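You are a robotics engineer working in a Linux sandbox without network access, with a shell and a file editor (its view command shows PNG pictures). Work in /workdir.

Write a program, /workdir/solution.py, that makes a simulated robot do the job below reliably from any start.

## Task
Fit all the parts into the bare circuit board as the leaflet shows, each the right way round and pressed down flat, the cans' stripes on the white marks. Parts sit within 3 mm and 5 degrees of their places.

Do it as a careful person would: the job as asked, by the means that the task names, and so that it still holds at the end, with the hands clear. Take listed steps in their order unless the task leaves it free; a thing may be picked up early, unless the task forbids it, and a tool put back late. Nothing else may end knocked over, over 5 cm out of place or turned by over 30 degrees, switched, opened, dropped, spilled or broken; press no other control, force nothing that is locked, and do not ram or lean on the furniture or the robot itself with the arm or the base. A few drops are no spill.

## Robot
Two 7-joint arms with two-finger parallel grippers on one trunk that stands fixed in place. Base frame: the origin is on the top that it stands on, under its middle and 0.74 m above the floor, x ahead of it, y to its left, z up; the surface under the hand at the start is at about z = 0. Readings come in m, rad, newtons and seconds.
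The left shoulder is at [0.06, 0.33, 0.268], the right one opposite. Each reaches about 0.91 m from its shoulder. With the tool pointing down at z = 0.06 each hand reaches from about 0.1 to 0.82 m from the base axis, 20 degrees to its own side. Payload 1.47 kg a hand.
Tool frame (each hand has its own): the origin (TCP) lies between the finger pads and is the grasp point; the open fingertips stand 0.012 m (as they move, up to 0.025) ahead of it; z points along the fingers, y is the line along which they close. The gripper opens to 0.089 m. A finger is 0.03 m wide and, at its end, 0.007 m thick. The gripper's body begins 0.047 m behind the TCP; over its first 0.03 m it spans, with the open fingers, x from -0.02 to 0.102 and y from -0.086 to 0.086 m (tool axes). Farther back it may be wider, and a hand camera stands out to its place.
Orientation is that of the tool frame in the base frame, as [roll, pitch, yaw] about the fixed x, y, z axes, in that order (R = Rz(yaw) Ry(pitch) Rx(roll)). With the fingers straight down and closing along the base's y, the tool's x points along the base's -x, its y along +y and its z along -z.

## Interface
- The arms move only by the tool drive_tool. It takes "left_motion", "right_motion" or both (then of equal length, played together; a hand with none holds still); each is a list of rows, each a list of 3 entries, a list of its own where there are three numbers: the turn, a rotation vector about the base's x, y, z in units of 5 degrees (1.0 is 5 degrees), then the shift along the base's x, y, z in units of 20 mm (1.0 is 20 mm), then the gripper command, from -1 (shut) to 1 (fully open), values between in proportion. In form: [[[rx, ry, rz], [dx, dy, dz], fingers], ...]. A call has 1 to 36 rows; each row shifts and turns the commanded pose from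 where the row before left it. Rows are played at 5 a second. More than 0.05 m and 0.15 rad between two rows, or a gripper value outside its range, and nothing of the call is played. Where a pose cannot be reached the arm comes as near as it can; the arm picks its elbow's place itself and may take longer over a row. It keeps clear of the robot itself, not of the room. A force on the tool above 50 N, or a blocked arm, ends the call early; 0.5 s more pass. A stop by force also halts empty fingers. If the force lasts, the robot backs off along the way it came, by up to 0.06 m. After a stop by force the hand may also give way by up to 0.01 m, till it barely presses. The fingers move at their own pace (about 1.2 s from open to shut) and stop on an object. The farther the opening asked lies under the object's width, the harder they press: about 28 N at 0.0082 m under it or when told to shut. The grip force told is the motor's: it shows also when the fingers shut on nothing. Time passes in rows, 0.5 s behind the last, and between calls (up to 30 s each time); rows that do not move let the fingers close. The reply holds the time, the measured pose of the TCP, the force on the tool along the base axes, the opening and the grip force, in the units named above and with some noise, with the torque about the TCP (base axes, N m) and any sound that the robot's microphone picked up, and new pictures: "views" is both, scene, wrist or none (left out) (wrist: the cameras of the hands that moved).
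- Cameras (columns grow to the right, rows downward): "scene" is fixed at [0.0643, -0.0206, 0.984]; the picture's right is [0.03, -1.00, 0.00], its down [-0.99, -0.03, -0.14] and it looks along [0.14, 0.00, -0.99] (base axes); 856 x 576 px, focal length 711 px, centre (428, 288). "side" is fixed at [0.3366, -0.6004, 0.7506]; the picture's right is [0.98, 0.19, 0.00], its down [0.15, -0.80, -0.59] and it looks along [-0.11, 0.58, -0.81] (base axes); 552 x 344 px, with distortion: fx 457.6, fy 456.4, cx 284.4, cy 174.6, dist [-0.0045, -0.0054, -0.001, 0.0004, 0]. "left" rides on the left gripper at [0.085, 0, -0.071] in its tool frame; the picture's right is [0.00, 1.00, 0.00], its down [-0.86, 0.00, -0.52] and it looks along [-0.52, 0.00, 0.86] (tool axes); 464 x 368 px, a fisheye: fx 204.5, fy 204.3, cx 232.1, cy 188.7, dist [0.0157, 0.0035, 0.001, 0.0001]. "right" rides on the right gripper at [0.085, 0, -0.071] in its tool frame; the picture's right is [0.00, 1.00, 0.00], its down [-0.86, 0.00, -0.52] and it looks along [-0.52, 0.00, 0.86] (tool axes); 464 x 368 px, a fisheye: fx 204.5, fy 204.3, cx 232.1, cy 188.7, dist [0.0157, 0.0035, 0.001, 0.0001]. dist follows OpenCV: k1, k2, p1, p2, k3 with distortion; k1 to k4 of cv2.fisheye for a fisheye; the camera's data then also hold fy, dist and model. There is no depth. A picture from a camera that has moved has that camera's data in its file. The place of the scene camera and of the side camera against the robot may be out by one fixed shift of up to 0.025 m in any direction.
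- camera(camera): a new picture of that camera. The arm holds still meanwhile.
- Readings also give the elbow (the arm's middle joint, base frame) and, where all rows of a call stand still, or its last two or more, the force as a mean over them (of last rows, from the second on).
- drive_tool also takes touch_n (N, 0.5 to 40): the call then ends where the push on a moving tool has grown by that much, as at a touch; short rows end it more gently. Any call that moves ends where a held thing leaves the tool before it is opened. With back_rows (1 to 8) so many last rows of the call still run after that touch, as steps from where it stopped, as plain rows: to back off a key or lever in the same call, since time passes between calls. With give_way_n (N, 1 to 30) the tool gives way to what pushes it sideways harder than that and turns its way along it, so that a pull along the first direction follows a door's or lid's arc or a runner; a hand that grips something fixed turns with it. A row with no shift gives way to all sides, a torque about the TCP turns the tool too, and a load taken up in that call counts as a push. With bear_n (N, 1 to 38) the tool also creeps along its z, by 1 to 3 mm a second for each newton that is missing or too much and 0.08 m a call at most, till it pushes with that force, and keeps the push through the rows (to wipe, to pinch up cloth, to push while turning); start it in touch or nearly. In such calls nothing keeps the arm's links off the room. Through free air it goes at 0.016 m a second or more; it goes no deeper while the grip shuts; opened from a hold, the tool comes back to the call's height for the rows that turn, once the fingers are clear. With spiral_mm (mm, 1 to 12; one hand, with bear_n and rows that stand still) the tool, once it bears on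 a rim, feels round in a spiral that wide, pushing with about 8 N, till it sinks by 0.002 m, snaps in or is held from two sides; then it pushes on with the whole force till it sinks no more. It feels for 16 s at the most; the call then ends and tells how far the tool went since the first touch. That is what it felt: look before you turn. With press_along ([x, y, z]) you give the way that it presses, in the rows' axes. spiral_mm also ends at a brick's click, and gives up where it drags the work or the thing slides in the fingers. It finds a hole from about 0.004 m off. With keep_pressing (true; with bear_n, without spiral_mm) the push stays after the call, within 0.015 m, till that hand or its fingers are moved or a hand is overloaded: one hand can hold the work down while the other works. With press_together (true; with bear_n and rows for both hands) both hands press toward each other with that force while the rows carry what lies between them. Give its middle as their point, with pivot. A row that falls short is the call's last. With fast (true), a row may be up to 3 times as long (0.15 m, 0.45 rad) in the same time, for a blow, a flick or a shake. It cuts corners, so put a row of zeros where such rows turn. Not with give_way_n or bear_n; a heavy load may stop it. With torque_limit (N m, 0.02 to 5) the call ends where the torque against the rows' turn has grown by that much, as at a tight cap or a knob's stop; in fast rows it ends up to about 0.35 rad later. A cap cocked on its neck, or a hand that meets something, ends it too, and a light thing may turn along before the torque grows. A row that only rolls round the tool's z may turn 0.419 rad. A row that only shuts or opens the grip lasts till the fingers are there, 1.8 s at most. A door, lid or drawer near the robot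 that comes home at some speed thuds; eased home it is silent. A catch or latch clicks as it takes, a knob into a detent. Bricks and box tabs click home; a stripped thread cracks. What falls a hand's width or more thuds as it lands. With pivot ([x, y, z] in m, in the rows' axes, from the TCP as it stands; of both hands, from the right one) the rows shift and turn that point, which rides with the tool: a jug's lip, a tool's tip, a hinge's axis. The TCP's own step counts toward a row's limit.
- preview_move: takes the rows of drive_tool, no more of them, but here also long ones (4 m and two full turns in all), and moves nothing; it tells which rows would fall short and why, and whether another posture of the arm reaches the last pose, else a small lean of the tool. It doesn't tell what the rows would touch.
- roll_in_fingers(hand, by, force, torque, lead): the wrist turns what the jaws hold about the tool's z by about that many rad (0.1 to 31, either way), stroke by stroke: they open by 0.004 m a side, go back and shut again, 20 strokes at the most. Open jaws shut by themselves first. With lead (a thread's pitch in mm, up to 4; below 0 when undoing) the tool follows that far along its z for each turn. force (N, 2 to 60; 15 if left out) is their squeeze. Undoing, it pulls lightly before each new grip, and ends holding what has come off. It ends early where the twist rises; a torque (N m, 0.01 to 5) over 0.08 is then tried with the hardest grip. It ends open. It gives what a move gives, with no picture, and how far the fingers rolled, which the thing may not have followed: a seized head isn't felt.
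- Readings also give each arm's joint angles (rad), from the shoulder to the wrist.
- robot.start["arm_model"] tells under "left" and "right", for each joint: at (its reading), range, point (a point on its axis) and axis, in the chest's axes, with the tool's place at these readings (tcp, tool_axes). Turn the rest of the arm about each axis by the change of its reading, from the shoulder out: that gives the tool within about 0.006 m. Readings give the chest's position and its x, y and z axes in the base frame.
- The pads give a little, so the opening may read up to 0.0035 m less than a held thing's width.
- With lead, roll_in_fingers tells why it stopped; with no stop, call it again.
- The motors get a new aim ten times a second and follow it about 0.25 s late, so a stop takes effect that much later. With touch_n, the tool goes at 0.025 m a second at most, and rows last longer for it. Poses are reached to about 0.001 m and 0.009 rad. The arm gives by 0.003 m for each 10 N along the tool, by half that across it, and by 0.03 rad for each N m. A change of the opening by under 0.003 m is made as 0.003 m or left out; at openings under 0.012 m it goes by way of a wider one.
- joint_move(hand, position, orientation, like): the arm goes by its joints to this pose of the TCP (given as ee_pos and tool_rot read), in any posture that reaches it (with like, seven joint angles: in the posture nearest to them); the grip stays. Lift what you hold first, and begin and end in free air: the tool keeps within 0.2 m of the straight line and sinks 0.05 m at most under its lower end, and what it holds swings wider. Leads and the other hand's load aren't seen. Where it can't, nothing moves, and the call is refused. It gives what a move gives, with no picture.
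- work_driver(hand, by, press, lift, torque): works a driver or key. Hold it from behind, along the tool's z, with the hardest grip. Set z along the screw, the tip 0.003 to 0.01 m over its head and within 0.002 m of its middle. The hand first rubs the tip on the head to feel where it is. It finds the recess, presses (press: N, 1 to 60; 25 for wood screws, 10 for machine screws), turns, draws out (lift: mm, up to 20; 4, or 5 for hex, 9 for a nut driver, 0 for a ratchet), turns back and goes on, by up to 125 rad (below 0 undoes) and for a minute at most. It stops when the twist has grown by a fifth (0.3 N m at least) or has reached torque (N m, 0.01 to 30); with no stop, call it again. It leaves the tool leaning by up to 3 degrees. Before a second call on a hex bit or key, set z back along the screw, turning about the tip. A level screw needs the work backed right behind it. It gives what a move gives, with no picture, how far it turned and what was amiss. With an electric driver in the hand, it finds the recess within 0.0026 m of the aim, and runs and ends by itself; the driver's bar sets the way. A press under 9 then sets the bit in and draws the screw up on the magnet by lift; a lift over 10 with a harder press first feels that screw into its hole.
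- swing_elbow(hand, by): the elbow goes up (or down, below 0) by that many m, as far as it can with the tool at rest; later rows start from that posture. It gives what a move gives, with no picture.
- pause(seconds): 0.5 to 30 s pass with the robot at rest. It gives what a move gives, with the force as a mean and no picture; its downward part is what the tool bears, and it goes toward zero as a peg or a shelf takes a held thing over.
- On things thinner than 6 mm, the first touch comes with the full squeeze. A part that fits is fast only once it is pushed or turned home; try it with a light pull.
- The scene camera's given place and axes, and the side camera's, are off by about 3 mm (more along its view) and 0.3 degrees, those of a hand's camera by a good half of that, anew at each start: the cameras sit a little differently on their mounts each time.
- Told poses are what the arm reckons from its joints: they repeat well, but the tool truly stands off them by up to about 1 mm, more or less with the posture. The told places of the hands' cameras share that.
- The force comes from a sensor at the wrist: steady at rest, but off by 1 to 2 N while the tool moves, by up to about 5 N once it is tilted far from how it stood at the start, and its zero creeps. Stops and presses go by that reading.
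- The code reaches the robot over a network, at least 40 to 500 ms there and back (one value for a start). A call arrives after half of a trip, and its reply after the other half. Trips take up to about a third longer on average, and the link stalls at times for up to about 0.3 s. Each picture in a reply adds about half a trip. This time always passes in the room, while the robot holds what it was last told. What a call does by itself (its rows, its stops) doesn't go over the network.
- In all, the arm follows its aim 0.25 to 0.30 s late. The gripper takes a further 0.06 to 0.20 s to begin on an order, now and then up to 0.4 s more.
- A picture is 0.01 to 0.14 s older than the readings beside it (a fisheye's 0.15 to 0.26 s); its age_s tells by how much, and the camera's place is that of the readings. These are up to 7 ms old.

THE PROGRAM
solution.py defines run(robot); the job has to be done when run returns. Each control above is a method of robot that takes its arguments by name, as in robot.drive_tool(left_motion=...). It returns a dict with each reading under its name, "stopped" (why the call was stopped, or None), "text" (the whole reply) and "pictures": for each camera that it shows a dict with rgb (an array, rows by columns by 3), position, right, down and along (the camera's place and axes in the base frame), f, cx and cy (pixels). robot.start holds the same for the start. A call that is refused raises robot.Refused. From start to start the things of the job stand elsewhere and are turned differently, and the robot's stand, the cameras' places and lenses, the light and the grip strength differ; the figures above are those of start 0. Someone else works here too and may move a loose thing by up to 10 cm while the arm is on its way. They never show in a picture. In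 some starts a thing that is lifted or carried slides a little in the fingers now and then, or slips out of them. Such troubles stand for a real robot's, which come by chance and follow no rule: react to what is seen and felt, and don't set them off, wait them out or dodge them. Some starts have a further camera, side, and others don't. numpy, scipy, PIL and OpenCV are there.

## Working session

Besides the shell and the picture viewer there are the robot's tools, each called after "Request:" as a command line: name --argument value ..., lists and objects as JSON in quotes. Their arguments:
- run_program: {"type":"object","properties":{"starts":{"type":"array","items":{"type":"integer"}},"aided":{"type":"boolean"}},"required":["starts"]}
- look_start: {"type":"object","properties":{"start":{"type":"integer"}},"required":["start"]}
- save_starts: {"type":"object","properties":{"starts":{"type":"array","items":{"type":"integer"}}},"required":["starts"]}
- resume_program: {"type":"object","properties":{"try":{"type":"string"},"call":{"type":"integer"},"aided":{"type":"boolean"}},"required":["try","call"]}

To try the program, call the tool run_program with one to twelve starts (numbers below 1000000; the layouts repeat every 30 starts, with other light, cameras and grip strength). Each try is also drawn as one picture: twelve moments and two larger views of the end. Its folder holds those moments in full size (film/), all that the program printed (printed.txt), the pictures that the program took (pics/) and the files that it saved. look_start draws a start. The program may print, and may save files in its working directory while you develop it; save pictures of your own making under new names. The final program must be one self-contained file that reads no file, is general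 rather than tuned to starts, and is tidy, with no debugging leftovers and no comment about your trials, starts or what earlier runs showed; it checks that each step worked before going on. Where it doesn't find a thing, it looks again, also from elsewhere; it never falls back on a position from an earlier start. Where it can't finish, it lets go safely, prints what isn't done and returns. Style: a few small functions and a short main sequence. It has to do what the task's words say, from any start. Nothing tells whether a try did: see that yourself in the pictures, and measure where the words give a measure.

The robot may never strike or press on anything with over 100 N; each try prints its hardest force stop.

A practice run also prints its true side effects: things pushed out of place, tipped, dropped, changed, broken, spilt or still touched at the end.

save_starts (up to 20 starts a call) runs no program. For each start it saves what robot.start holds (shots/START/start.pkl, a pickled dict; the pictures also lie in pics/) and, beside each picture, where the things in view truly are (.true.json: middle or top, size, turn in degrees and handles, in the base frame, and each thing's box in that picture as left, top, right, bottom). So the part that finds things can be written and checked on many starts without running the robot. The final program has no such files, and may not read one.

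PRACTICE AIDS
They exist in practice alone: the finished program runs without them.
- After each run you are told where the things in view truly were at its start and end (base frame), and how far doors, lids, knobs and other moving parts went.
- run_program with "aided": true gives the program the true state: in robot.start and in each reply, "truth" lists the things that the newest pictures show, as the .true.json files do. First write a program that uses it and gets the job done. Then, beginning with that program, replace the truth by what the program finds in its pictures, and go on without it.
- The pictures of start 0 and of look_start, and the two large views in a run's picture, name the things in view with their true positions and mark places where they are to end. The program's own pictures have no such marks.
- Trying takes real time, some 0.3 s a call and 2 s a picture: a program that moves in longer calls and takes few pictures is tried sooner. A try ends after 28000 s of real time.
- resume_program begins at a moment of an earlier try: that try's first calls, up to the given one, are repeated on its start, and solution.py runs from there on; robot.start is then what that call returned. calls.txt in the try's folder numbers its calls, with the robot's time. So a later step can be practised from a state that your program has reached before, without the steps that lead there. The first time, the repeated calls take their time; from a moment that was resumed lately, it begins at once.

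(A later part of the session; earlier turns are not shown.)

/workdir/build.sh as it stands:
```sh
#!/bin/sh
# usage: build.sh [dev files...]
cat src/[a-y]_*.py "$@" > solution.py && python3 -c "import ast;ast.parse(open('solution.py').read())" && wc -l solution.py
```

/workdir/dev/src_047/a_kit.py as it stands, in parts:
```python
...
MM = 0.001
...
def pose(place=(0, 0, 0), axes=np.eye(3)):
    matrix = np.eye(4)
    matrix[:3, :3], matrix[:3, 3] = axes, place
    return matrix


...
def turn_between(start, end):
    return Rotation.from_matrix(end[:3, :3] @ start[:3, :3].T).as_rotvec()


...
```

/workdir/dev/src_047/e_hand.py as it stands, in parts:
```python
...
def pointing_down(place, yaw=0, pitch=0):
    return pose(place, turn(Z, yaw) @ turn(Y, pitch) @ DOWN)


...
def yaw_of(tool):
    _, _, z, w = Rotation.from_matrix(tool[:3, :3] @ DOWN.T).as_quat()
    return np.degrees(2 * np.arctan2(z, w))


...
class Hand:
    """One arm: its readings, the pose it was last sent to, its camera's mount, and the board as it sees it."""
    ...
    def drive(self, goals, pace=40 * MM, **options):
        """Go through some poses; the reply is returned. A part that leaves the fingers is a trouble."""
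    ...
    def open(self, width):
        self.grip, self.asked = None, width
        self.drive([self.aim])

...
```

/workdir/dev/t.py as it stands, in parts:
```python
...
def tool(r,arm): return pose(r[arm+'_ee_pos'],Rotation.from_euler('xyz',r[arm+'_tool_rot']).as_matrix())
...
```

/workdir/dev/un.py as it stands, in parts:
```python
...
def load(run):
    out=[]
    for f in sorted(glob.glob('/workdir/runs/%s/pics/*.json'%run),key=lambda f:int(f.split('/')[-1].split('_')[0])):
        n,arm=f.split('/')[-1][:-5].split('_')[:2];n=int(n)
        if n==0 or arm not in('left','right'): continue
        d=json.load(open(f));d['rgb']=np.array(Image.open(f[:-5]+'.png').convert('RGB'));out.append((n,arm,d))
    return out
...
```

```bash
cd /workdir && for s in 59 58 46; do echo "--- $s"; grep -v -e PREVIEW -e '=====' -e choose runs/048_start$s/trace.txt | cut -c1-170; done; ls runs/047_start59/ ; sed -n '116,210p' runs/047_start59/calls.txt | awk '{printf "%.1f ", $2-p; p=$2}'
```

```text
--- 59
[  31] cal right [245.4 -30.3  18.5][-0.1  0.1 -0.1] [ 86.1  -0.3 -73.3]
[  86] cal left [244.9 -30.2  20.2][ 0.  0. -0.] [ 84.2   1.5 -70.6]
[ 131] confirm [198.2 162.8  14.2][ 0.  0. -0.] -> [198.5 163.2  12.5][-0.   0.  -0.1]
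[ 141] closed 12.0 12.1 [ 0.7  0.  -0.2] [-0.4  0.1 -0.2] 
[ 151]  press 6  [-0.2 -0.4  6.4][-0.3  0.1 -0.1] 12.2/-0 9.8/0 7.4/0 6.4/3 6.4/11
[ 153]   caught [ 0.4  0.8 -0. ] [  0.2 -10.7  -6.3]
[ 156]  press 15  [ 0.1 -0.3  6.3][ 0.1 -0.2 -0.1] 6.3/7 6.3/13 6.3/19
[ 162]  press 6  [-0.  -0.2  6.5][-0.1 -0.1 -0.1] 11.1/-0 8.8/-0 6.9/0 6.5/5 6.5/11
[ 164]   caught [0.1 0.6 0.2] [ -2.6 -11.3 -10. ]
[ 167]  press 17  [ 0.2 -0.2  6.2][ 0.1  0.3 -0.2] 6.3/11 6.3/15 6.2/22
[ 173]  press 6  [0.2 0.  7.7][ -0.1  -0.1 -11.9] 10.4/-0 8.3/-0 7.8/3 7.7/10
[ 175]   caught [0.3 0.6 0.2] [ -2.5 -10.1  -6.4]
[ 178]  press 19  [0.4 0.7 6.2][  0.5   0.1 -11.9] 7.4/9 6.3/10 6.2/14 6.2/21
[ 179]  press 39 SNAP [-0.   0.4 -0.1][ -0.   -0.  -12.3] -0.1/7
[ 199] confirm [ 259.5 -347.1   14.2][ 0.  0. -0.] -> [ 259.5 -347.2   14.2][ 0.  0. -0.]
[ 210] closed 25.0 24.9 [-0.2  0.   0.5] [-0.3  0.9  2.4] 
[ 216] roll [ 0.2  0.  -0.4][-0.   0.   2.5] [('brown can ca', -90.0, 0, [255.0, -76.0, 67.0])]
[ 225]  press 6  [ 0.3 -0.1  5.2][-0.  -0.   0.6] 11.9/0 9.3/-0 7.4/3 6.5/5 5.4/4 5.2/12
[ 227]   caught [-0.1  1.2  0.2] [-0.4 -5.8 -2.4]
[ 230]  press 21 SNAP [0.6 0.2 0.1][-0.3 -0.2  0. ] 5.2/11 5.1/14 3.6/14 0.1/11
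[ 230]  press 39 SNAP [0.6 0.2 0.1][-0.3 -0.2  0. ] 
--- 58
[  37] cal right [244.8 -30.1  20.1][-0.   0.1  0.1] [ 85.9  -0.6 -70.4]
[ 105] cal left [245.9 -30.   20. ][-0.1  0.   0. ] [ 83.4   0.8 -67.4]
[ 156] confirm [199.  162.9  14. ][0. 0. 0.] -> [198.2 163.1  14.1][-0.   0.   0.1]
[ 167] closed 12.0 11.9 [0.5 0.  0.4] [0.  0.3 0.5] 
[ 179]  press 6  [0.4 0.2 5.2][0.  0.  0.1] 12.3/-0 9.8/-0 7.5/-0 6.1/2 5.2/7
[ 182]   caught [-0.   0.5  0.1] [  1.5 -10.   -5.8]
[ 186]  press 15 SNAP [ 0.   0.2 -0.2][ 0.1 -0.2 -0. ] 4.0/7 3.2/9 1.3/7 -0.2/12
[ 186]  press 39 SNAP [ 0.   0.2 -0.2][ 0.1 -0.2 -0. ] 
[ 209] confirm [ 259.6 -348.2   14. ][0. 0. 0.] -> [ 260.8 -347.3   14. ][-0.  0.  0.]
[ 221] closed 25.0 24.9 [-0.1  0.   0.3] [ 0.  -0.2  0.2] 
[ 227] roll [ 0.5  0.  -0.6][-0.   0.  -1.6] [('brown can ca', -90.0, 0, [255.0, -76.0, 67.0])]
[ 239]  press 6  [0.4 0.3 5.4][-0.2  0.1  0. ] 11.4/-0 9.3/0 7.6/0 7.1/3 5.7/5 5.4/10
[ 241]   caught [0.2 1.2 0.1] [-0.1 -7.   0.9]
[ 246]  press 21 SNAP [0.  0.3 0.2][-0.2 -0.1 -0.3] 5.3/10 5.3/14 3.0/13 0.2/11
[ 246]  press 39 SNAP [0.  0.3 0.2][-0.2 -0.1 -0.3] 
--- 46
[  28] cal right [245.3 -29.8  20.4][ 0.1  0.  -0. ] [ 81.5  -1.4 -66.9]
[  84] cal left [245.3 -28.5  20.4][ 0.2 -0.1  0. ] [ 83.6  -1.1 -72.6]
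[ 130] confirm [198.9 164.1  14.4][0. 0. 0.] -> [198.4 163.3  14.4][-0.  0. -0.]
[ 139] closed 12.0 12.0 [-0.3  0.   0.6] [ 0.2 -0.2  0. ] 
[ 150]  press 6  [0.  0.6 3.2][ 0.4  0.1 -0.1] 12.4/0 10.0/-0 7.7/0 5.9/1 4.5/5 3.2/6
[ 152]   caught [0.2 0.5 0.2] [ -0.8 -10.2  -6.6]
[ 154]  press 15 SNAP [0.3 0.5 0.1][0.4 0.1 0. ] 2.7/7 0.1/6
[ 154]  press 39 SNAP [0.3 0.5 0.1][0.4 0.1 0. ] 
[ 174] confirm [ 259.7 -347.4   14.4][0. 0. 0.] -> [ 259.9 -345.7   14.4][ 0. -0.  0.]
[ 186] closed 25.0 24.9 [-0.8  0.  -0.4] [-0.2 -0.4  0.1] 
[ 191] roll [ 0.3  0.3 -1. ][0.  0.1 3.2] [('brown can ca', -90.0, 0, [256.0, -75.0, 66.0])]
[ 200]  press 6  [ 0.1 -0.2  6.6][-0.3 -0.1  0.3] 11.3/-0 8.9/-0 8.5/3 6.9/5 6.6/8
[ 202]   caught [0.2 1.  0.1] [ 1.4 -6.3 -3.2]
[ 205]  press 21  [ 0.2 -0.4  5.9][-0.1  0.  -0.1] 6.6/12 6.5/15 6.5/20 5.9/24
[ 212]  press 6  [ 0.3 -0.4  6.4][0.1 0.  0.3] 10.1/-0 8.3/1 6.7/4 6.4/6 6.4/14
[ 214]   caught [-0.   1.2 -0.2] [ 0.8 -4.2 -2.1]
[ 217]  press 23 SNAP [ 0.4 -0.2  1.4][-0.3  0.2  0. ] 6.7/12 6.5/16 3.8/12 1.4/12
[ 217]  press 39 SNAP [ 0.4 -0.2  1.4][-0.3  0.2  0. ] 
calls.txt
film
film.png
pics
printed.txt
solution.py
187.9 0.1 0.1 5.5 1.2 0.1 2.2 2.1 2.3 1.4 1.5 1.3 2.9 1.9 0.8 0.9 0.9 0.8 0.9 1.2 0.9 0.9 0.8 1.2 0.9 0.9 0.8 0.8 0.9 1.3 0.8 1.1 0.8 0.9 1.4 1.1 0.9 0.8 0.9 0.8 1.3 0.8 0.9 0.8 0.9 1.2 1.5 0.8 0.9 0.8 0.9 1.2 0.9 0.8 0.9 0.8 0.9 1.4 1.7 0.8 0.9 0.8 1.0 1.2 0.9 0.8 0.9 0.9 0.8 0.8 0.9 0.9 0.8 1.3 0.8 1.1 1.4 1.1 1.0 1.3 2.0 0.8 0.9 0.9 0.8 0.9 0.8 1.0 0.9 0.8 0.9 0.8 0.9 1.3 0.1 
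```

```bash
cd /workdir && python3 - <<'E'
import pickle
L=pickle.load(open('runs/048_start59/log.pkl','rb'))
print([t for t in L[-1]['truth'] if 'can' in t['name'] or 'buzz' in t['name']][:2])
E
sed -n '121,200p' runs/047_start59/calls.txt | awk '{printf "%s:%.1f ", $1,$2-p; p=$2}'; echo
cat > /tmp/x.py <<'E'
def run(robot):
    np.set_printoptions(precision=2,suppress=True,linewidth=200)
    s=dict(robot.start);p=robot.camera(camera='right');s['pictures']=p['pictures'];robot.start=s
    h=Hand(robot,'right',-1);h.asked=0
    def show(tag):
        r=robot.camera(camera='right');t=[t for t in r['truth'] if 'buzz' in t['name']]
        print(tag,h.tool[:3,3]*1000,np.degrees(turn_between(pointing_down([0,0,0],yaw_of(h.tool)),h.tool)),'yaw %.1f'%yaw_of(h.tool),'F',h.force,'op %.1f'%(h.opening*1000),h.snapped,t and (np.array(t[0]['centre'])*1000,t[0]['yaw'],t[0].get('tilt')))
    show('start')
    for d in [(0,0,0),(.8,0,0),(-.8,0,0),(-.8,0,0),(.8,0,0),(0,.8,0),(0,-.8,0),(0,-.8,0),(0,.8,0),(1.6,0,0),(-1.6,0,0),(-1.6,0,0),(1.6,0,0),(0,1.6,0),(0,-1.6,0),(0,-1.6,0),(0,1.6,0),(0,0,-2),(0,0,-2),(0,0,-2),(0,0,-2)]:
        h.drive([pose(np.array(d)*MM)@h.aim]);show(d)
        if h.snapped: break
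E
./build.sh /tmp/x.py
```

```text
[{'name': 'round buzzer', 'centre': [0.217, -0.004, 0.022], 'size': [0.012, 0.012, 0.016], 'yaw': -90.0, 'tilt': 2, 'foot_top_z': [0.014, 0.03]}, {'name': 'black can capacitor', 'centre': [0.322, 0.287, 0.024], 'size': [0.016, 0.016, 0.032], 'yaw': -90.0, 'tilt': 0, 'foot_top_z': [0.008, 0.04]}]
121:194.9 122:2.2 123:2.1 124:2.3 125:1.4 126:1.5 127:1.3 128:2.9 129:1.9 130:0.8 131:0.9 132:0.9 133:0.8 134:0.9 135:1.2 136:0.9 137:0.9 138:0.8 139:1.2 140:0.9 141:0.9 142:0.8 143:0.8 144:0.9 145:1.3 146:0.8 147:1.1 148:0.8 149:0.9 150:1.4 151:1.1 152:0.9 153:0.8 154:0.9 155:0.8 156:1.3 157:0.8 158:0.9 159:0.8 160:0.9 161:1.2 162:1.5 163:0.8 164:0.9 165:0.8 166:0.9 167:1.2 168:0.9 169:0.8 170:0.9 171:0.8 172:0.9 173:1.4 174:1.7 175:0.8 176:0.9 177:0.8 178:1.0 179:1.2 180:0.9 181:0.8 182:0.9 183:0.9 184:0.8 185:0.8 186:0.9 187:0.9 188:0.8 189:1.3 190:0.8 191:1.1 192:1.4 193:1.1 194:1.0 195:1.3 196:2.0 197:0.8 198:0.9 199:0.9 200:0.8 
1609 solution.py
```

```bash
cd /workdir && cat build.sh && ls && ls dev && cat /tmp/x.py && md5sum solution.py dev/solution_047.py && wc -l src/*.py && diff -r src dev/src_047 && echo same
```

```text
#!/bin/sh
# usage: build.sh [dev files...]
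cat src/[a-y]_*.py "$@" > solution.py && python3 -c "import ast;ast.parse(open('solution.py').read())" && wc -l solution.py
build.sh
dev
mk.sh
pics
runs
shots
solution.py
src
start0
v
acc.py
bd.py
c46.py
c47.py
c48.py
cal
cal.pkl
cal1.py
cal2.py
calall.py
calset.py
crops.py
cst.py
e1.py
e10.py
e11.py
e12.py
e13.py
e2.py
e3.py
e4.py
e5.py
e6.py
e7.py
e8.py
e9.py
fk.py
geo.py
lib0.py
lib1.py
lying.pkl
mc.pkl
mc.py
mc0.py
mid.py
model0.py
nominal.py
p28.py
plan.py
pst.py
r46.py
s28.py
show.sh
solution_042.py
solution_044.py
solution_047.py
src_044
src_047
src_before_recovery
src_ctx3
src_ctx4
src_ctx5
src_ctx6
src_ctx7
stand.pkl
stand.py
standset.py
stock.py
stock2.py
sub.py
t.py
tilts.py
tr.sh
un.py
v1.py
v10.py
v11.py
v12.py
v13.py
v14.py
v15.py
v16.py
v17.py
v18.py
v19.py
v2.py
v20.py
v21.py
v22.py
v23.py
v24.py
v25.py
v26.py
v27.py
v28.py
v3.py
v4.py
v5.py
v6.py
v7.py
v8.py
v9.py
why.py
z0.py
z1.py
z2.py
z4.py
zdrop.py
zonly.py
zres.py
ztilt.py
def run(robot):
    np.set_printoptions(precision=2,suppress=True,linewidth=200)
    s=dict(robot.start);p=robot.camera(camera='right');s['pictures']=p['pictures'];robot.start=s
    h=Hand(robot,'right',-1);h.asked=0
    def show(tag):
        r=robot.camera(camera='right');t=[t for t in r['truth'] if 'buzz' in t['name']]
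        print(tag,h.tool[:3,3]*1000,np.degrees(turn_between(pointing_down([0,0,0],yaw_of(h.tool)),h.tool)),'yaw %.1f'%yaw_of(h.tool),'F',h.force,'op %.1f'%(h.opening*1000),h.snapped,t and (np.array(t[0]['centre'])*1000,t[0]['yaw'],t[0].get('tilt')))
    show('start')
    for d in [(0,0,0),(.8,0,0),(-.8,0,0),(-.8,0,0),(.8,0,0),(0,.8,0),(0,-.8,0),(0,-.8,0),(0,.8,0),(1.6,0,0),(-1.6,0,0),(-1.6,0,0),(1.6,0,0),(0,1.6,0),(0,-1.6,0),(0,-1.6,0),(0,1.6,0),(0,0,-2),(0,0,-2),(0,0,-2),(0,0,-2)]:
        h.drive([pose(np.array(d)*MM)@h.aim]);show(d)
        if h.snapped: break
8c954f3af618f6c0c06f335b2c7729b8  solution.py
7e2308f9d3c0d3bf65b6ccb9b67d4629  dev/solution_047.py
  258 src/a_kit.py
  213 src/b_view.py
  104 src/c_board.py
  175 src/d_find.py
  216 src/e_hand.py
   98 src/f_bench.py
  120 src/g_grip.py
  153 src/h_insert.py
  199 src/i_fallen.py
   62 src/j_job.py
 1598 total
same
```

```bash
cd /workdir && cat src/a_kit.py src/e_hand.py
```

```text
"""Fit the parts into the circuit board in the leaflet's order, guided by the hand cameras.

Lengths are in metres, except in the drawings of the kit, which are in millimetres. A part's
frame has x to its right, y to its back and z up, from the middle of its pins on its underside;
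the board's frame has the same axes, from the middle of its top.
"""
import contextlib
import copy
import functools
import itertools
from collections import namedtuple

import cv2
import numpy as np
from scipy.ndimage import gaussian_filter
from scipy.optimize import least_squares
from scipy.spatial import ConvexHull
from scipy.spatial.transform import Rotation

MM = 0.001
X, Y, Z = np.eye(3)
HUB = np.array([0.27, 0, 0.13])  # a place for the tool in easy reach of both hands, and above all parts
SHOULDERS = {1: np.array([0.06, 0.33]), -1: np.array([0.06, -0.33])}
FEET = [*SHOULDERS.values(), np.zeros(2)]  # where the two arms and the trunk stand on the bench


# ---------------------------------------------------------------- poses

def pose(place=(0, 0, 0), axes=np.eye(3)):
    matrix = np.eye(4)
    matrix[:3, :3], matrix[:3, 3] = axes, place
    return matrix


def turn(axis, degrees):
    return Rotation.from_rotvec(np.radians(degrees) * np.asarray(axis)).as_matrix()


def turn_between(start, end):
    return Rotation.from_matrix(end[:3, :3] @ start[:3, :3].T).as_rotvec()


def nudged(frame, step, about=None):
    """The frame shifted by step[:3] and turned by step[3:] about a point, by default its origin."""
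    about = frame[:3, 3] if about is None else about
    axes = Rotation.from_rotvec(step[3:]).as_matrix()
    return pose(about + step[:3] - axes @ about, axes) @ frame


def carried(frame, points):
    return np.asarray(points) @ frame[:3, :3].T + frame[:3, 3]


def unit(vectors):
    return vectors / np.linalg.norm(vectors, axis=-1, keepdims=True)


def degrees_between(start, end):
    return np.degrees(np.linalg.norm(turn_between(start, end)))


def is_near(frame, other, distance, degrees):
    return np.linalg.norm((frame - other)[:3, 3]) < distance and degrees_between(frame, other) < degrees


def righting(up):
    """The least turn that brings a direction upright."""
    return Rotation.align_vectors([Z], [up])[0]


inverse = np.linalg.inv


# ---------------------------------------------------------------- the kit

Solid = namedtuple("Solid", "material normals offsets faces corners")
MATERIALS = dict(black=(36, 36, 39), metal=(175, 177, 182), blue=(32, 80, 155), yellow=(185, 175, 62),
                 green=(45, 115, 72), red=(150, 42, 48), orange=(175, 92, 33), brown=(88, 64, 58),
                 copper=(122, 72, 37), tan=(140, 128, 80), shaded=(85, 85, 88), lettering=(105, 130, 180),
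                 hollow=(24, 35, 30))
SIGHTS = np.array([turn(Z, 137.5 * n) @ turn(Y, np.degrees(np.arccos(z))) @ Z
                   for n, z in enumerate(np.linspace(-0.995, 0.995, 200))])
PIN = 6 * MM


def prism(material, outline, low, high, axis=2):
    """A convex solid: an anticlockwise outline drawn out along an axis. Round sides are one face."""
    outline = np.array(outline, float)
    count = len(outline)
    sides = unit((np.roll(outline, -1, 0) - outline) @ [[0, -1], [1, 0]])
    normals = np.vstack([np.c_[sides, np.zeros(count)], -Z, Z])
    offsets = np.r_[(sides * outline).sum(1), -low, high]
    faces = np.r_[np.arange(count) * (count == 4), 4, 5]
    corners = np.array([(*point, height) for point in outline for height in (low, high)])
    return Solid(material, np.roll(normals, axis + 1, 1), offsets * MM, faces, np.roll(corners, axis + 1, 1) * MM)


def box(material, x, y, z):
    """A box; each side is given as a range, or as a width about the middle."""
    (x0, x1), (y0, y1) = (side if isinstance(side, tuple) else (-side / 2, side / 2) for side in (x, y))
    return prism(material, [(x0, y0), (x1, y0), (x1, y1), (x0, y1)], *z)


def arc(radius, degrees=range(0, 360, 15), middle=(0, 0)):
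    return middle + radius * np.c_[np.cos(np.radians(degrees)), np.sin(np.radians(degrees))]


def can(material, radius, height):
    return [prism(material, arc(radius), 0, height),
            prism("metal", arc(0.8 * radius), height - 1, height + 0.1),
            prism("metal", arc(radius + 0.2, range(-122, -57, 16)), 0.11 * height, height - 0.3)]


def hull(corners):
    planes = np.unique(ConvexHull(corners).equations.round(6), axis=0)
    return Solid(None, planes[:, :3], -planes[:, 3], np.zeros(len(planes), int), corners)


def grown(solid, margin):
    return solid._replace(offsets=solid.offsets + margin)


def gaps(points, things):
    """For each point: how far it lies outside the nearest of some things, each a convex solid and its pose."""
    return np.min([(carried(inverse(frame), points) @ solid.normals.T - solid.offsets).max(-1)
                   for solid, frame in things], axis=0)


def cast(solids, frame, origin, rays):
    """For each ray: the face that it meets first (6 numbers a solid, -1 for none) and its distance."""
    local = inverse(frame)
    origin, rays = carried(local, origin), (rays.reshape(-1, 3) @ local[:3, :3].T).astype(np.float32)
    face, depth = np.full(len(rays), -1), np.full(len(rays), np.inf, np.float32)
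    for number, solid in enumerate(solids):
        slope = solid.normals.astype(np.float32) @ rays.T + 1e-9
        distance = (solid.offsets - solid.normals @ origin).astype(np.float32)[:, None] / slope
        entries = np.where(slope < 0, distance, 0)
        entry = entries.max(0)
        hit = np.flatnonzero((entry < np.where(slope > 0, distance, np.inf).min(0)) & (entry < depth) & (entry > 0))
        face[hit], depth[hit] = 6 * number + solid.faces[entries[:, hit].argmax(0)], entry[hit]
    return face, depth


def facing_grid(middle, ahead, radius, step):
    """A square of points across a line of sight, set askew so that no edge runs along its rows."""
    across = turn(ahead, 27) @ unit(np.cross(ahead, np.eye(3)[np.abs(ahead).argmin()]))
    axes = np.array([across, np.cross(ahead, across)])
    ticks = np.arange(-radius, radius + step, step)
    return middle + np.dstack(np.meshgrid(ticks, ticks)) @ axes, axes


class Kind:
    """A kind of part: its body, its pins, and how far above its underside the fingertips go."""

    def __init__(self, name, body, pins, tip, pin_width=1.0, rolls=False):
        self.name, self.body, self.tip, self.rolls = name, body, tip * MM, rolls
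        self.pins, self.pin_width = np.array([(x, y, 0) for x, y in pins]) * MM, pin_width * MM
        self.whole = body + [box("metal", (x - pin_width / 2, x + pin_width / 2), (y - 0.5, y + 0.5), (-PIN / MM, 0))
                             for x, y in pins]
        self.materials = sorted({solid.material for solid in body})
        self.hull = hull(np.vstack([solid.corners for solid in body]))
        self.low, self.high = self.hull.corners.min(0), self.hull.corners.max(0)
        self.size, self.middle = self.high - self.low, (self.high + self.low) / 2
        self.radius = np.linalg.norm(self.hull.corners - self.middle, axis=1).max()

    def looks(self):
        """For each of the SIGHTS: evenly spread points of the body that show, their materials, and each one's area."""
        step = self.radius / 11
        materials = np.array([self.materials.index(solid.material) for solid in self.body] + [-1])
        points, shown = [], []
        for sight in SIGHTS:
            eye = self.middle + 0.15 * sight
            rays = unit(facing_grid(self.middle, -sight, self.radius, step)[0].reshape(-1, 3) - eye)
            face, depth = cast(self.body, pose(), eye, rays)
            order = np.argsort(depth)
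            points.append(eye + rays[order] * np.minimum(depth[order], 0.15 + self.radius)[:, None])
            shown.append(materials[face[order] // 6])
        count = (np.array(shown) >= 0).sum(1).max()
        return np.array(points, np.float32)[:, :count], np.array(shown)[:, :count], (step / MM) ** 2

    def rests(self):
        """The ways to rest on level ground, standing in holes first: which way is up, and the height of the middle."""
        shell, rests = hull(np.vstack([solid.corners for solid in self.whole])), []
        for height, *down in sorted(zip(shell.offsets - shell.normals @ self.middle, *shell.normals.T)):
            up = -np.array(down)
            stable = gaps(self.middle - height * up, [(shell, pose())]) < 0.4 * MM
            if stable and all(up @ old < 0.95 for old, _ in rests):
                rests.append((up, height))
        return [(Z, self.middle[2]), *rests]

    def twins(self):
        """The turns about the middle after which the body fills nearly the same room."""
        return [pose(self.middle - axes @ self.middle, axes) for axes in Rotation.create_group("O").as_matrix()
                if np.abs(np.abs(axes) @ self.size - self.size).max() < 2 * MM]


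RELAY = Kind("relay", [box("blue", 19, 15.4, (0, 15.5)), box("lettering", 13, 2, (15, 15.6))],
             [(-6, 6), (7, 0), (-6, -6)], 3)
BUZZER = Kind("buzzer", [prism("black", arc(6), 0, 9.5), prism("metal", arc(1, range(0, 360, 45)), 9, 9.6)],
              [(-3.8, 0), (3.8, 0)], 2, rolls=True)
SMALL_TRANSFORMER = Kind("small transformer", [
    box("black", 18, 16, (0, 3)), box("blue", 19, 6, (3, 18)), box("yellow", 12.5, 14.5, (4.5, 15))],
    [(0, 6), (-6, -6), (6, -6)], 4)
TERMINAL = Kind("terminal", [box("green", 16, 12, (0, 17))]
                + [prism("metal", arc(2.3, range(0, 360, 30), (x, 0)), 16, 17.1) for x in (-3.8, 3.8)]
                + [box("hollow", (x - 2.2, x + 2.2), (-6.1, -5), (2.8, 7.3)) for x in (-3.8, 3.8)],
                [(-3.8, 0), (3.8, 0)], 4)
FILM = Kind("film capacitor", [box("red", 24.8, 9.2, (0.6, 19))], [(-11, 0), (11, 0)], 5)
FUSE = Kind("fuse", [box("orange", 19, 5, (0, 10)), box("orange", 19, 6, (10, 12.5))],
            [(-4.6, 0), (4.6, 0)], 3.5, pin_width=5)
BLACK_CAN = Kind("black can", can("black", 8, 26.3), [(0, 3.75), (0, -3.75)], 10, rolls=True)
CARD = Kind("control card", [
    box("green", 40, 1.6, (3.5, 28)), box("black", 34, 4, (0, 3.5)),
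    box("black", (-14, 2), (-3.5, -0.8), (12, 20)), box("blue", (7.5, 16.5), (-5, -0.8), (14.5, 23.5))],
    [(-15, 0), (-10, 0), (15, 0)], 16)
HEAT_SINK = Kind("heat sink", [box("metal", 56, (-3.5, -0.5), (0, 38))]
                 + [box("shaded", (x - 0.6, x + 0.6), (-0.5, 8.5), (0, 38)) for x in np.linspace(-27.4, 27.4, 11)]
                 + [box("shaded", 54, (-0.5, -0.4), (0, 37.8))]
                 + [box("black", (x - 5, x + 5), (-8, -3.5), (4, 13)) for x in (-17, 0, 17)],
                 [(-24, 0), (24, 0), (0, -7)], 22)
BROWN_CAN = Kind("brown can", can("brown", 12.5, 39.3), [(0, 5), (0, -5)], 22, rolls=True)
INDUCTOR = Kind("inductor", [box("tan", 16, 26, (0, 2))]
                + [prism("copper", arc(r, middle=(0, 19.5)), -x, x, axis=0) for r, x in ((17.6, 4), (15.3, 7.2))],
                [(0, 10), (0, -10)], 15)
LARGE_TRANSFORMER = Kind("large transformer", [
    box("black", 36, 38, (0, 4)), box("yellow", 42, 15, (1.5, 42)), box("yellow", 29, 33, (10, 34)),
    box("black", 33, 35, (34, 35.5)), box("metal", 32, 9, (41, 42.1))],
    [(-10, 16), (10, 16), (-15, -16), (-5, -16), (5, -16), (15, -16)], 18)
STRIPED = (BLACK_CAN, BROWN_CAN)
KEYED = (RELAY, SMALL_TRANSFORMER, LARGE_TRANSFORMER)  # these look alike from front and back, but their pins don't

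Site = namedtuple("Site", "name kind x y z")
LEAFLET = [  # a line for each step; within a step, the order that leaves the fingers most room
    Site("K1", RELAY, 82, -38, 0), Site("BZ", BUZZER, -26, -28, 0),
    Site("J1", TERMINAL, -84, -38, 0), Site("T2", SMALL_TRANSFORMER, -52, -38, 0),
    Site("C5", FILM, 46, -19, 0), Site("C6", FILM, 46, -42, 0),
    Site("F1", FUSE, -84, 34, 8), Site("F2", FUSE, -84, 8, 8),
    Site("C1", BLACK_CAN, -52, 40, 0), Site("C2", BLACK_CAN, -52, 16, 0), Site("C3", BLACK_CAN, -52, -8, 0),
    Site("U1", CARD, 4, -42, 0),
    Site("Q1", HEAT_SINK, -4, 44, 0), Site("Q2", HEAT_SINK, 64, 44, 0),
    Site("C4", BROWN_CAN, 46, 10, 0), Site("L1", INDUCTOR, 84, 4, 0),
    Site("T1", LARGE_TRANSFORMER, -4, 3, 0)]
MAT_TOP, BOARD_TOP = 14 * MM, 20 * MM
BOARD_SIZE = (200 * MM, 110 * MM)
HOLDER = ([box(None, 242, 146, (-20, 0))]
          + [box(None, (x - 9, x + 9), (y - 4, y + 4), (0, 6)) for x in (-106, 106) for y in (-22, 24)]
          + [box(None, (-96, -72), (y - 4, y + 4), (0, 8)) for y in (8, 34)])


def seat(site):
    """A site's pose on the board."""
    return pose(np.array([site.x, site.y, site.z]) * MM)


PADS = np.vstack([carried(seat(site), site.kind.pins) for site in LEAFLET if not site.z])


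# ---------------------------------------------------------------- the hands

DOWN = turn(Y, 180)
WIDEST = 89 * MM
PARKED = [0.6, -0.9, -0.87, 2.2, -0.64, 1.6, -2.35]  # joint angles that turn a shoulder out of the other arm's way
EASY = (35, 300)  # the headings that leave the wrist some room to turn either way
Grip = namedtuple("Grip", "kind held width")  # held: the part's pose in the tool's frame


class Trouble(Exception):
    """A step did not go as planned."""


class Astray(Trouble):
    """A hand did not get where it was sent."""


class Missing(Trouble):
    """A part was found nowhere on the bench."""


def pointing_down(place, yaw=0, pitch=0):
    return pose(place, turn(Z, yaw) @ turn(Y, pitch) @ DOWN)


def backed(tool, distance):
    return tool @ pose(-distance * Z)


def yaw_of(tool):
    _, _, z, w = Rotation.from_matrix(tool[:3, :3] @ DOWN.T).as_quat()
    return np.degrees(2 * np.arctan2(z, w))


def raised(tool):
    """The tool drawn back along its fingers to the height at which it travels."""
    return backed(tool, max(HUB[2] - tool[2, 3], 0) / max(-tool[2, 2], 0.5))


def fingertip(opening):
    """How far the fingertips stand ahead of the tool's origin."""
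    return np.interp(opening / MM, [30, 45, 60, 89], [25, 23.7, 21, 12.5]) * MM


def fingers(opening, stroke=0):
    """The fingers' pads, shanks and links in the tool's frame, with the room they need to open by a stroke."""
    tip, half = fingertip(opening) / MM, opening / MM / 2
    return [box(None, width, (side * half, side * (half + thick + stroke / MM / 2))[::side], (tip - back, tip - front))
            for side in (1, -1)
            for width, thick, front, back in ((30, 7, 0, 38), (19, 13, 6.5, 38), (22, 19, 38, 50), (26, 36, 50, 70))]


class Hand:
    """One arm: its readings, the pose it was last sent to, its camera's mount, and the board as it sees it."""

    def __init__(self, robot, name, side):
        self.robot, self.name, self.side = robot, name, side
        self.board, self.grip, self.asked, self.snapped = None, None, WIDEST, False
        self.rest = pointing_down([0.33, 0.55 * side, 0.30], 50 * side)
        self.read(robot.start)
        self.aim = self.tool
        self.mount = inverse(self.tool) @ told_pose(robot.start["pictures"][name])

    def read(self, reply):
        axes = Rotation.from_euler("xyz", reply[self.name + "_tool_rot"]).as_matrix()
        self.tool = pose(reply[self.name + "_ee_pos"], axes)
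        self.force, self.opening = np.array(reply[self.name + "_contact_force"]), reply[self.name + "_opening"]
        self.joints = np.array(reply[self.name + "_joint angles"])
        self.snapped |= "snap" in reply.get("text", "")

    def rows(self, goals, pace, turning):
        rows, fingers_at = [], float(np.clip(2 * self.asked / WIDEST - 1, -1, 1))
        for start, goal in zip([self.aim, *goals], goals):
            shift, angle = goal[:3, 3] - start[:3, 3], np.degrees(turn_between(start, goal))
            count = int(max(np.linalg.norm(shift) / pace, np.linalg.norm(angle) / turning)) + 1
            rows += [[(angle / 5 / count).tolist(), (shift / 0.02 / count).tolist(), fingers_at]] * count
        return rows

    def drive(self, goals, pace=40 * MM, **options):
        """Go through some poses; the reply is returned. A part that leaves the fingers is a trouble."""
        rows = self.rows(goals, pace, 8)
        for first in range(0, len(rows), 36):
            reply = self.robot.drive_tool(**{self.name + "_motion": rows[first:first + 36]}, **options)
            cut_short = reply["stopped"] or "out of reach" in reply["text"]
            if cut_short:
                break
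        self.read(reply)
        self.aim = self.tool if cut_short else goals[-1]
        if self.grip and self.opening < max(self.grip.width - 5 * MM, 1 * MM):
            self.grip = None
            raise Trouble("the part slipped out of the fingers")
        return reply

    def move(self, *goals, pace=40 * MM, **options):
        """Go through some poses in free air, and check the arrival."""
        self.drive(goals, pace, **options)
        if np.linalg.norm((self.aim - self.tool)[:3, 3]) > 2 * MM:
            self.drive([self.aim] * 3)
        give = (0.7 + 0.4 * max(np.linalg.norm(self.force) - 3, 0)) * MM  # by how much the aim can differ from the tool
        shift, angle = (self.aim - self.tool)[:3, 3], turn_between(self.tool, self.aim)
        self.aim = nudged(self.tool, np.r_[shift.clip(-give, give), angle.clip(-0.006, 0.006)])
        if not is_near(self.tool, goals[-1], 5 * MM, 3.5):
            raise Astray(f"the {self.name} hand did not get where it was sent")

    def bearing(self, place):
        """The direction of a place from the shoulder, in degrees toward the arm's own side."""
        out = place[:2] - SHOULDERS[self.side]
        return self.side * np.degrees(np.arctan2(out[1], out[0]))

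    def heading(self, tool):
        """The tool's yaw from the arm's own direction, in degrees along the range that the wrist can turn."""
        return (self.side * yaw_of(tool) - self.bearing(tool[:3, 3]) + 15) % 360 - 15

    def headed(self, place, heading):
        return pointing_down(place, self.side * (heading + self.bearing(place)))

    def route(self, goal, hub=HUB):
        """Up, across with the fingers down, and down; a large turn is made at a hub, the way the wrist allows."""
        start = self.aim
        first, last = (self.heading(tool) + self.bearing(tool[:3, 3]) - self.bearing(hub) for tool in (start, goal))
        turning = [self.headed(hub, heading) for heading in np.linspace(first, last, 4).clip(*EASY)]
        leave, arrive = (pointing_down(raised(tool)[:3, 3], yaw_of(tool)) for tool in (start, goal))
        return [raised(start), leave, *(turning if abs(last - first) > 100 else []), arrive, raised(goal), goal]

    def swing_to(self, tool, joints):
        """Rise, and go by the joints to a high pose, in the posture nearest to some angles."""
        self.drive([pose(max(0.24 - self.tool[2, 3], 0) * Z) @ self.tool])
        place, angles = tool[:3, 3].tolist(), Rotation.from_matrix(tool[:3, :3]).as_euler("xyz").tolist()
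        try:
            reply = self.robot.joint_move(hand=self.name, position=place, orientation=angles, like=joints)
        except self.robot.Refused as refusal:
            raise Astray(f"the {self.name} arm could not change its posture") from refusal
        self.read(reply)
        self.aim = self.tool

    def raise_elbow(self, goal):
        """Take a posture with the elbow up, as far toward a goal as the arm finds a way."""
        out, heading = goal[:2, 3] - SHOULDERS[self.side], np.clip(self.heading(goal), *EASY)
        for reach in (0.55, 0.49, 0.4):
            place = np.r_[goal[:2, 3] - max(np.linalg.norm(out) - reach, 0) * unit(out), 0.24]
            joints = np.radians([-11 - self.bearing(place), 0, 0, 130, 0, 60, heading - 175])
            with contextlib.suppress(Astray):
                self.swing_to(self.headed(place, heading), joints.tolist())
                return

    def travel(self, goal):
        """Go to a far pose; where a joint comes to its end on the way, start anew with the elbow up."""
        try:
            self.move(*self.route(goal))
        except Astray:
            if np.abs(self.joints[::2]).max() < 3:
                raise
            self.raise_elbow(goal)
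            self.move(*self.route(goal))

    def roll_to(self, goal):
        """Go to a pose close by, rolling about the tool's axis the way the wrist allows."""
        roll = self.side * (self.heading(self.aim) - self.heading(goal))
        self.move(*(self.aim @ pose(axes=turn(Z, roll * part)) for part in (1 / 3, 2 / 3)), goal)

    def park(self):
        """Go out of the other arm's way."""
        if np.linalg.norm((self.tool - self.rest)[:3, 3]) > 0.02:
            with contextlib.suppress(Astray):
                self.move(*self.route(self.rest, np.array([0.30, 0.17 * self.side, 0.27])))
            if np.abs(self.joints - PARKED).max() > 0.35:
                self.swing_to(self.rest, PARKED)

    def strain(self, tool):
        """How awkward a pose is: with the arm folded or stretched, the gripper near a foot, or the wrist wound up."""
        out, wrist = np.linalg.norm(carried(tool, [0 * Z, -0.3 * Z])[:, :2] - SHOULDERS[self.side], axis=1)
        folded = 3 * max(0.25 - out, 0) + 15 * np.linalg.norm(tool[:2, 2]) * max(0.3 - wrist, 0)
        outline = carried(tool, [(0.1, 0, -0.07), (0, 0.086, -0.07), (0, -0.086, -0.07)])[:, None, :2]
        camera, *sides = np.linalg.norm(outline - FEET, axis=-1).min(1)
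        crowded = 5 * max(0.13 - camera, 0) + 20 * max(0.1 - min(camera, *sides), 0)
        wound = not EASY[0] - 10 < self.heading(tool) < EASY[1] + 10
        return folded + max(out - 0.62, 0) + crowded + 0.15 * wound

    def can_reach(self, goal):
        try:
            rows = self.rows(self.route(goal), 1, 179)
            text = self.robot.preview_move(**{self.name + "_motion": rows})["text"]
        except self.robot.Refused:
            return False
        return "every row is in reach" in text or ("joint 1" in text and "another posture" in text)

    def open(self, width):
        self.grip, self.asked = None, width
        self.drive([self.aim])

    def close_on(self, frame, grip, flat=False):
        """Go in over a part at a pose, feeling for what may be in the way, and close the fingers on it.
        For a flat part they go on till they touch the ground."""
        tool = frame @ inverse(grip.held)
        self.move(backed(tool, 8 * MM), pace=10 * MM, touch_n=8)
        if flat:
            self.drive([backed(tool, -4 * MM)], pace=1.2 * MM, touch_n=3)
        else:
            self.move(tool, pace=2 * MM, touch_n=5)
        self.open(0)
        if abs(self.opening - grip.width) > 4 * MM:
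            self.open(min(max(self.opening, grip.width) + 8 * MM, WIDEST))
            raise Trouble("the fingers did not close on the part as planned")
        short = carried(inverse(self.tool), tool[:3, 3]) * [1, 0, 1]
        self.grip = Grip(grip.kind, pose(short) @ grip.held, self.opening)

    def fingers(self):
        return [(solid, self.tool) for solid in fingers(max(self.opening, 0))]

    def look(self):
        """A picture of the hand's camera once the arm has settled, without the fingers."""
        self.drive([self.aim] * 3)
        picture = self.robot.camera(camera=self.name)["pictures"][self.name]
        return View(picture, self.tool, self.mount).without(self.fingers())
```

```bash
cd /workdir && cat src/h_insert.py src/j_job.py
```

```text
# ---------------------------------------------------------------- inserting

FIRMEST = 39  # newtons


def press(hand, goal, unloaded, hardest, deepest):
    """Push down toward a pose in short steps that lean against the arm's give, until the part snaps home,
    the force passes a limit or the tool gets too deep."""
    inward = unit(SHOULDERS[hand.side] - goal[:2, 3])
    while not hand.snapped and hand.aim[2, 3] > goal[2, 3] - 0.04:
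        force, miss = hand.force - unloaded, (goal - hand.tool)[:3, 3]
        if np.linalg.norm(force) > hardest or miss[2] > deepest:
            return
        step = np.r_[0.6 * miss[:2], -2.3 * MM, 0, 0, 0]
        if force[2] > 2:
            step += np.r_[(0.12 * force[:2] + 0.46 * inward) * MM, 0, 0.7 * turn_between(hand.tool, goal)]
        if hand.drive([nudged(hand.aim, step)])["stopped"]:
            return


def caught(hand, unloaded):
    """Whether the held part's pins are in holes: a part that only stands on them slides aside when nudged."""
    start, relief = hand.tool, 0.3 * MM * max((hand.force - unloaded)[2] - 2, 0)
    light = pose(np.r_[start[:2, 3], hand.aim[2, 3] + relief], hand.aim[:3, :3])
    hand.drive([light, light, light @ pose(5 * MM * Y)])
    moved, resistance = (inverse(start) @ hand.tool)[1, 3], (unloaded - hand.force) @ start[:3, 1]
    hand.drive([light])
    return resistance > 0.5 + 1.3 * moved / MM


def approach(hand, goal):
    """Bring the held part down until its pins are a little over their holes, even if it has slid in the fingers.
    The force on the free hand is returned."""
    hand.travel(pose(0.03 * Z) @ goal)
    unloaded = hand.force
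    if hand.drive([pose(14 * MM * Z) @ goal], pace=3 * MM, touch_n=5)["stopped"]:
        hand.drive([pose(7 * MM * Z) @ hand.tool])
    return unloaded


def deepest(hand):
    """How far under its goal the hand may get, as the part slides in it, before the fingertips land."""
    return np.clip(carried(inverse(hand.grip.held), fingertip(hand.grip.width) * Z)[2] - 2.5 * MM, 0, 3 * MM)


def catches(hand, aims):
    """Try the held part's pins in their holes, each time where those are likeliest after all misses so far.
    Each aim is a pose of the tool and its odds. Whenever the pins catch, the pose and the free force are yielded."""
    shifts = level_grid(0, 4 * MM, 0.25 * MM)
    odds = np.multiply.outer([weight for _, weight in aims], (1 + ((shifts / MM) ** 2).sum(-1) / 2) ** -2.5)
    for attempt in range(25 + 5 * len(aims)):
        number, *cell = np.unravel_index(gaussian_filter(odds, (0, 2, 2)).argmax(), odds.shape)
        goal = pose(shifts[tuple(cell)]) @ aims[number][0]
        if attempt == 0 or degrees_between(hand.aim, goal) > 60:
            unloaded = approach(hand, goal)
        else:
            hand.move(pose((hand.aim - goal)[2, 3] * Z) @ goal)
        hand.snapped = False
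        press(hand, goal, unloaded, 6, deepest(hand))
        tried = (hand.tool - aims[number][0])[:3, 3]
        away, sank = np.linalg.norm((shifts - tried)[..., :2], axis=-1) / MM, tried[2] < 0.3 * PIN
        if hand.snapped or sank or caught(hand, unloaded):
            yield pose(np.r_[hand.tool[:2, 3], goal[2, 3]], goal[:3, :3]), unloaded
            odds[number] *= 0.05 + 0.5 * np.exp(-(away / 1.8) ** 2)
        odds[number] *= 1 - 0.8 * np.exp(-(away / 0.8) ** 4)
        hand.drive([pose(7 * MM * Z) @ hand.tool], pace=5 * MM)
        if sank and attempt > 1:
            raise Trouble("no pins were felt under the part")
    raise Trouble("the pins did not find their holes")


def aims_at(bench, hand, place, turns):
    """The tool's poses that put the held part at a place, turned by each of some angles, with the odds of each;
    only those within reach, and with room for the fingers where a part has rolled in them."""
    tools = {angle: place @ pose(axes=turn(Z, angle)) @ inverse(hand.grip.held) for angle in turns}
    return [(tool, turns[angle]) for angle, tool in tools.items()
            if (not hand.grip.kind.rolls or clearance(tool, hand.grip.width, bench.obstacles(hand), 0) > -0.5 * MM)
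            and (angle != 180 or hand.can_reach(tool))]


def push_home(hand, site):
    """Press on the top of a part whose pins are in their holes, with the shut fingers.
    Tell whether it snapped home or is as low as if it had."""
    top = hand.board @ seat(site) @ pose(site.kind.high[2] * Z)
    goal = backed(pose(top[:3, 3], hand.aim[:3, :3]), fingertip(0))
    hand.open(0)
    hand.travel(backed(goal, 2 * PIN))
    hand.snapped = False
    press(hand, goal, hand.force, FIRMEST, 4 * MM)
    height = hand.tool[2, 3] - goal[2, 3]
    hand.drive([raised(hand.aim)])
    return hand.snapped or -3.5 * MM < height < 0


def put_back(bench, hand, site):
    """Stand the held can in its holes in the mat again, to be gripped anew."""
    aims = site in bench.homes and aims_at(bench, hand, bench.homes[site], {0: 1, -8: 0.1, 8: 0.1})
    if aims:
        next(catches(hand, aims))
        bench.loose[site] = bench.homes[site]
        let_go(hand)


def check_roll(hand, site):
    """Over the site, see by its stripe how far a can has rolled in the fingers; False if the stripe can't show."""
    if site.kind not in STRIPED or hand.grip.held[0, 1] > -0.9:
        return False
    hand.travel(pose(0.03 * Z) @ hand.board @ seat(site) @ inverse(hand.grip.held))
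    view = hand.look()
    frame = roll_of_can(site.kind, hand.tool @ hand.grip.held, view)
    roll = np.degrees(turn_between(hand.grip.held, inverse(hand.tool) @ frame)[2])
    hand.grip = hand.grip._replace(held=pose(axes=turn(Z, roll)) @ hand.grip.held)
    return True


def likely_turns(hand, site, fallen):
    """The angles by which the held part may be turned from what is thought, with their odds."""
    if check_roll(hand, site):
        return {0: 1, -8: 0.05, 8: 0.05}
    if site.kind is BUZZER and fallen:
        return {angle: 1 / (1 + abs(angle) / 12) for angle in range(-84, 96, 12)}
    if site.kind.rolls:
        return {0: 1, -12: 0.08, 12: 0.08, -24: 0.06, 24: 0.06}
    return {0: 1, 180: 0.5} if fallen and site.kind in KEYED else {0: 1}


def sinks(hand, goal, unloaded, firmness):
    """Press the held part on and tell whether its pins went in. One that only seemed caught, or is the wrong way
    round, doesn't begin to sink under a moderate force, and is pressed no harder."""
    sunk = max(hand.tool[2, 3] - 0.8 * MM, goal[2, 3] + 3 * MM)
    press(hand, goal, unloaded, firmness, deepest(hand))
    if hand.tool[2, 3] < sunk:
        press(hand, goal, unloaded, FIRMEST, deepest(hand))
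    return hand.snapped or (hand.tool[2, 3] < sunk and caught(hand, unloaded))


def insert(bench, hand, site, fallen):
    """Seat the held part and let go of it."""
    aims = aims_at(bench, hand, hand.board @ seat(site), likely_turns(hand, site, fallen))
    if not any(odds == 1 for _, odds in aims):
        put_back(bench, hand, site)
        raise Trouble("the fingers have no room with the part as it sits in them")
    for count, (goal, unloaded) in enumerate(catches(hand, aims)):
        if sinks(hand, goal, unloaded, (15 if site.kind in (BUZZER, BLACK_CAN) else 21) + min(2 * count, 8)):
            break
    hand.drive([hand.tool], pace=4 * MM)
    let_go(hand)
    if not hand.snapped:
        push_home(hand, site)
    if not hand.snapped:
        raise Trouble("the part was not heard to go home")


# ---------------------------------------------------------------- the job

def free_hands(bench):
    """Draw both hands back, and lay down a part that one of them still holds."""
    for hand in bench.hands:
        if not hand.grip and hand.tool[2, 3] < HUB[2] - 0.01:
            hand.drive([raised(hand.aim)])
    for hand in bench.hands:
        if hand.grip:
            lay_down(bench, hand)


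def clear_away(bench):
    """Let go safely of what is still held, and park both hands."""
    for hand in sorted(bench.hands, key=lambda hand: bool(hand.grip)):
        if hand.grip:
            hand.drive([pose(-hand.aim[2, 3] * Z) @ hand.aim], pace=3 * MM, touch_n=5)
            let_go(hand)
        hand.park()


def fit(bench, site):
    """Fetch a site's part from its mat, or from wherever it has got to, and seat it."""
    if site in bench.loose:
        insert(bench, take_standing(bench, site), site, fallen=False)
    else:
        hand, frame = search(bench, site.kind)
        in_place = is_near(frame, hand.board @ seat(site), 3 * MM, 8)
        if not (in_place and push_home(hand, site)):
            insert(bench, take_lying(bench, site, hand, frame), site, fallen=True)
    bench.seated.append(site)


def persist(bench, title, tries, step, *arguments):
    """Do a step, afresh after each trouble, and tell whether it was done."""
    vain_searches = 0
    for attempt in range(tries):
        try:
            free_hands(bench)
            if attempt % 3 == 2:
                clear_away(bench)
            step(bench, *arguments)
            return True
        except (Trouble, ValueError, bench.hands[0].robot.Refused) as trouble:
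            print(f"{title}: {trouble}")
            vain_searches += isinstance(trouble, Missing)
            if vain_searches == 3:
                break
    return False


def run(robot):
    bench = Bench(robot)
    if persist(bench, "survey", 3, survey):
        for site in LEAFLET:
            bench.left_at = None
            persist(bench, f"{site.kind.name} {site.name}", 15, fit, site)
    persist(bench, "clearing away", 2, clear_away)
    missing = [f"{site.kind.name} {site.name}" for site in LEAFLET if site not in bench.seated]
    print("Not fitted: " + ", ".join(missing) if missing else "All parts are fitted.")
```

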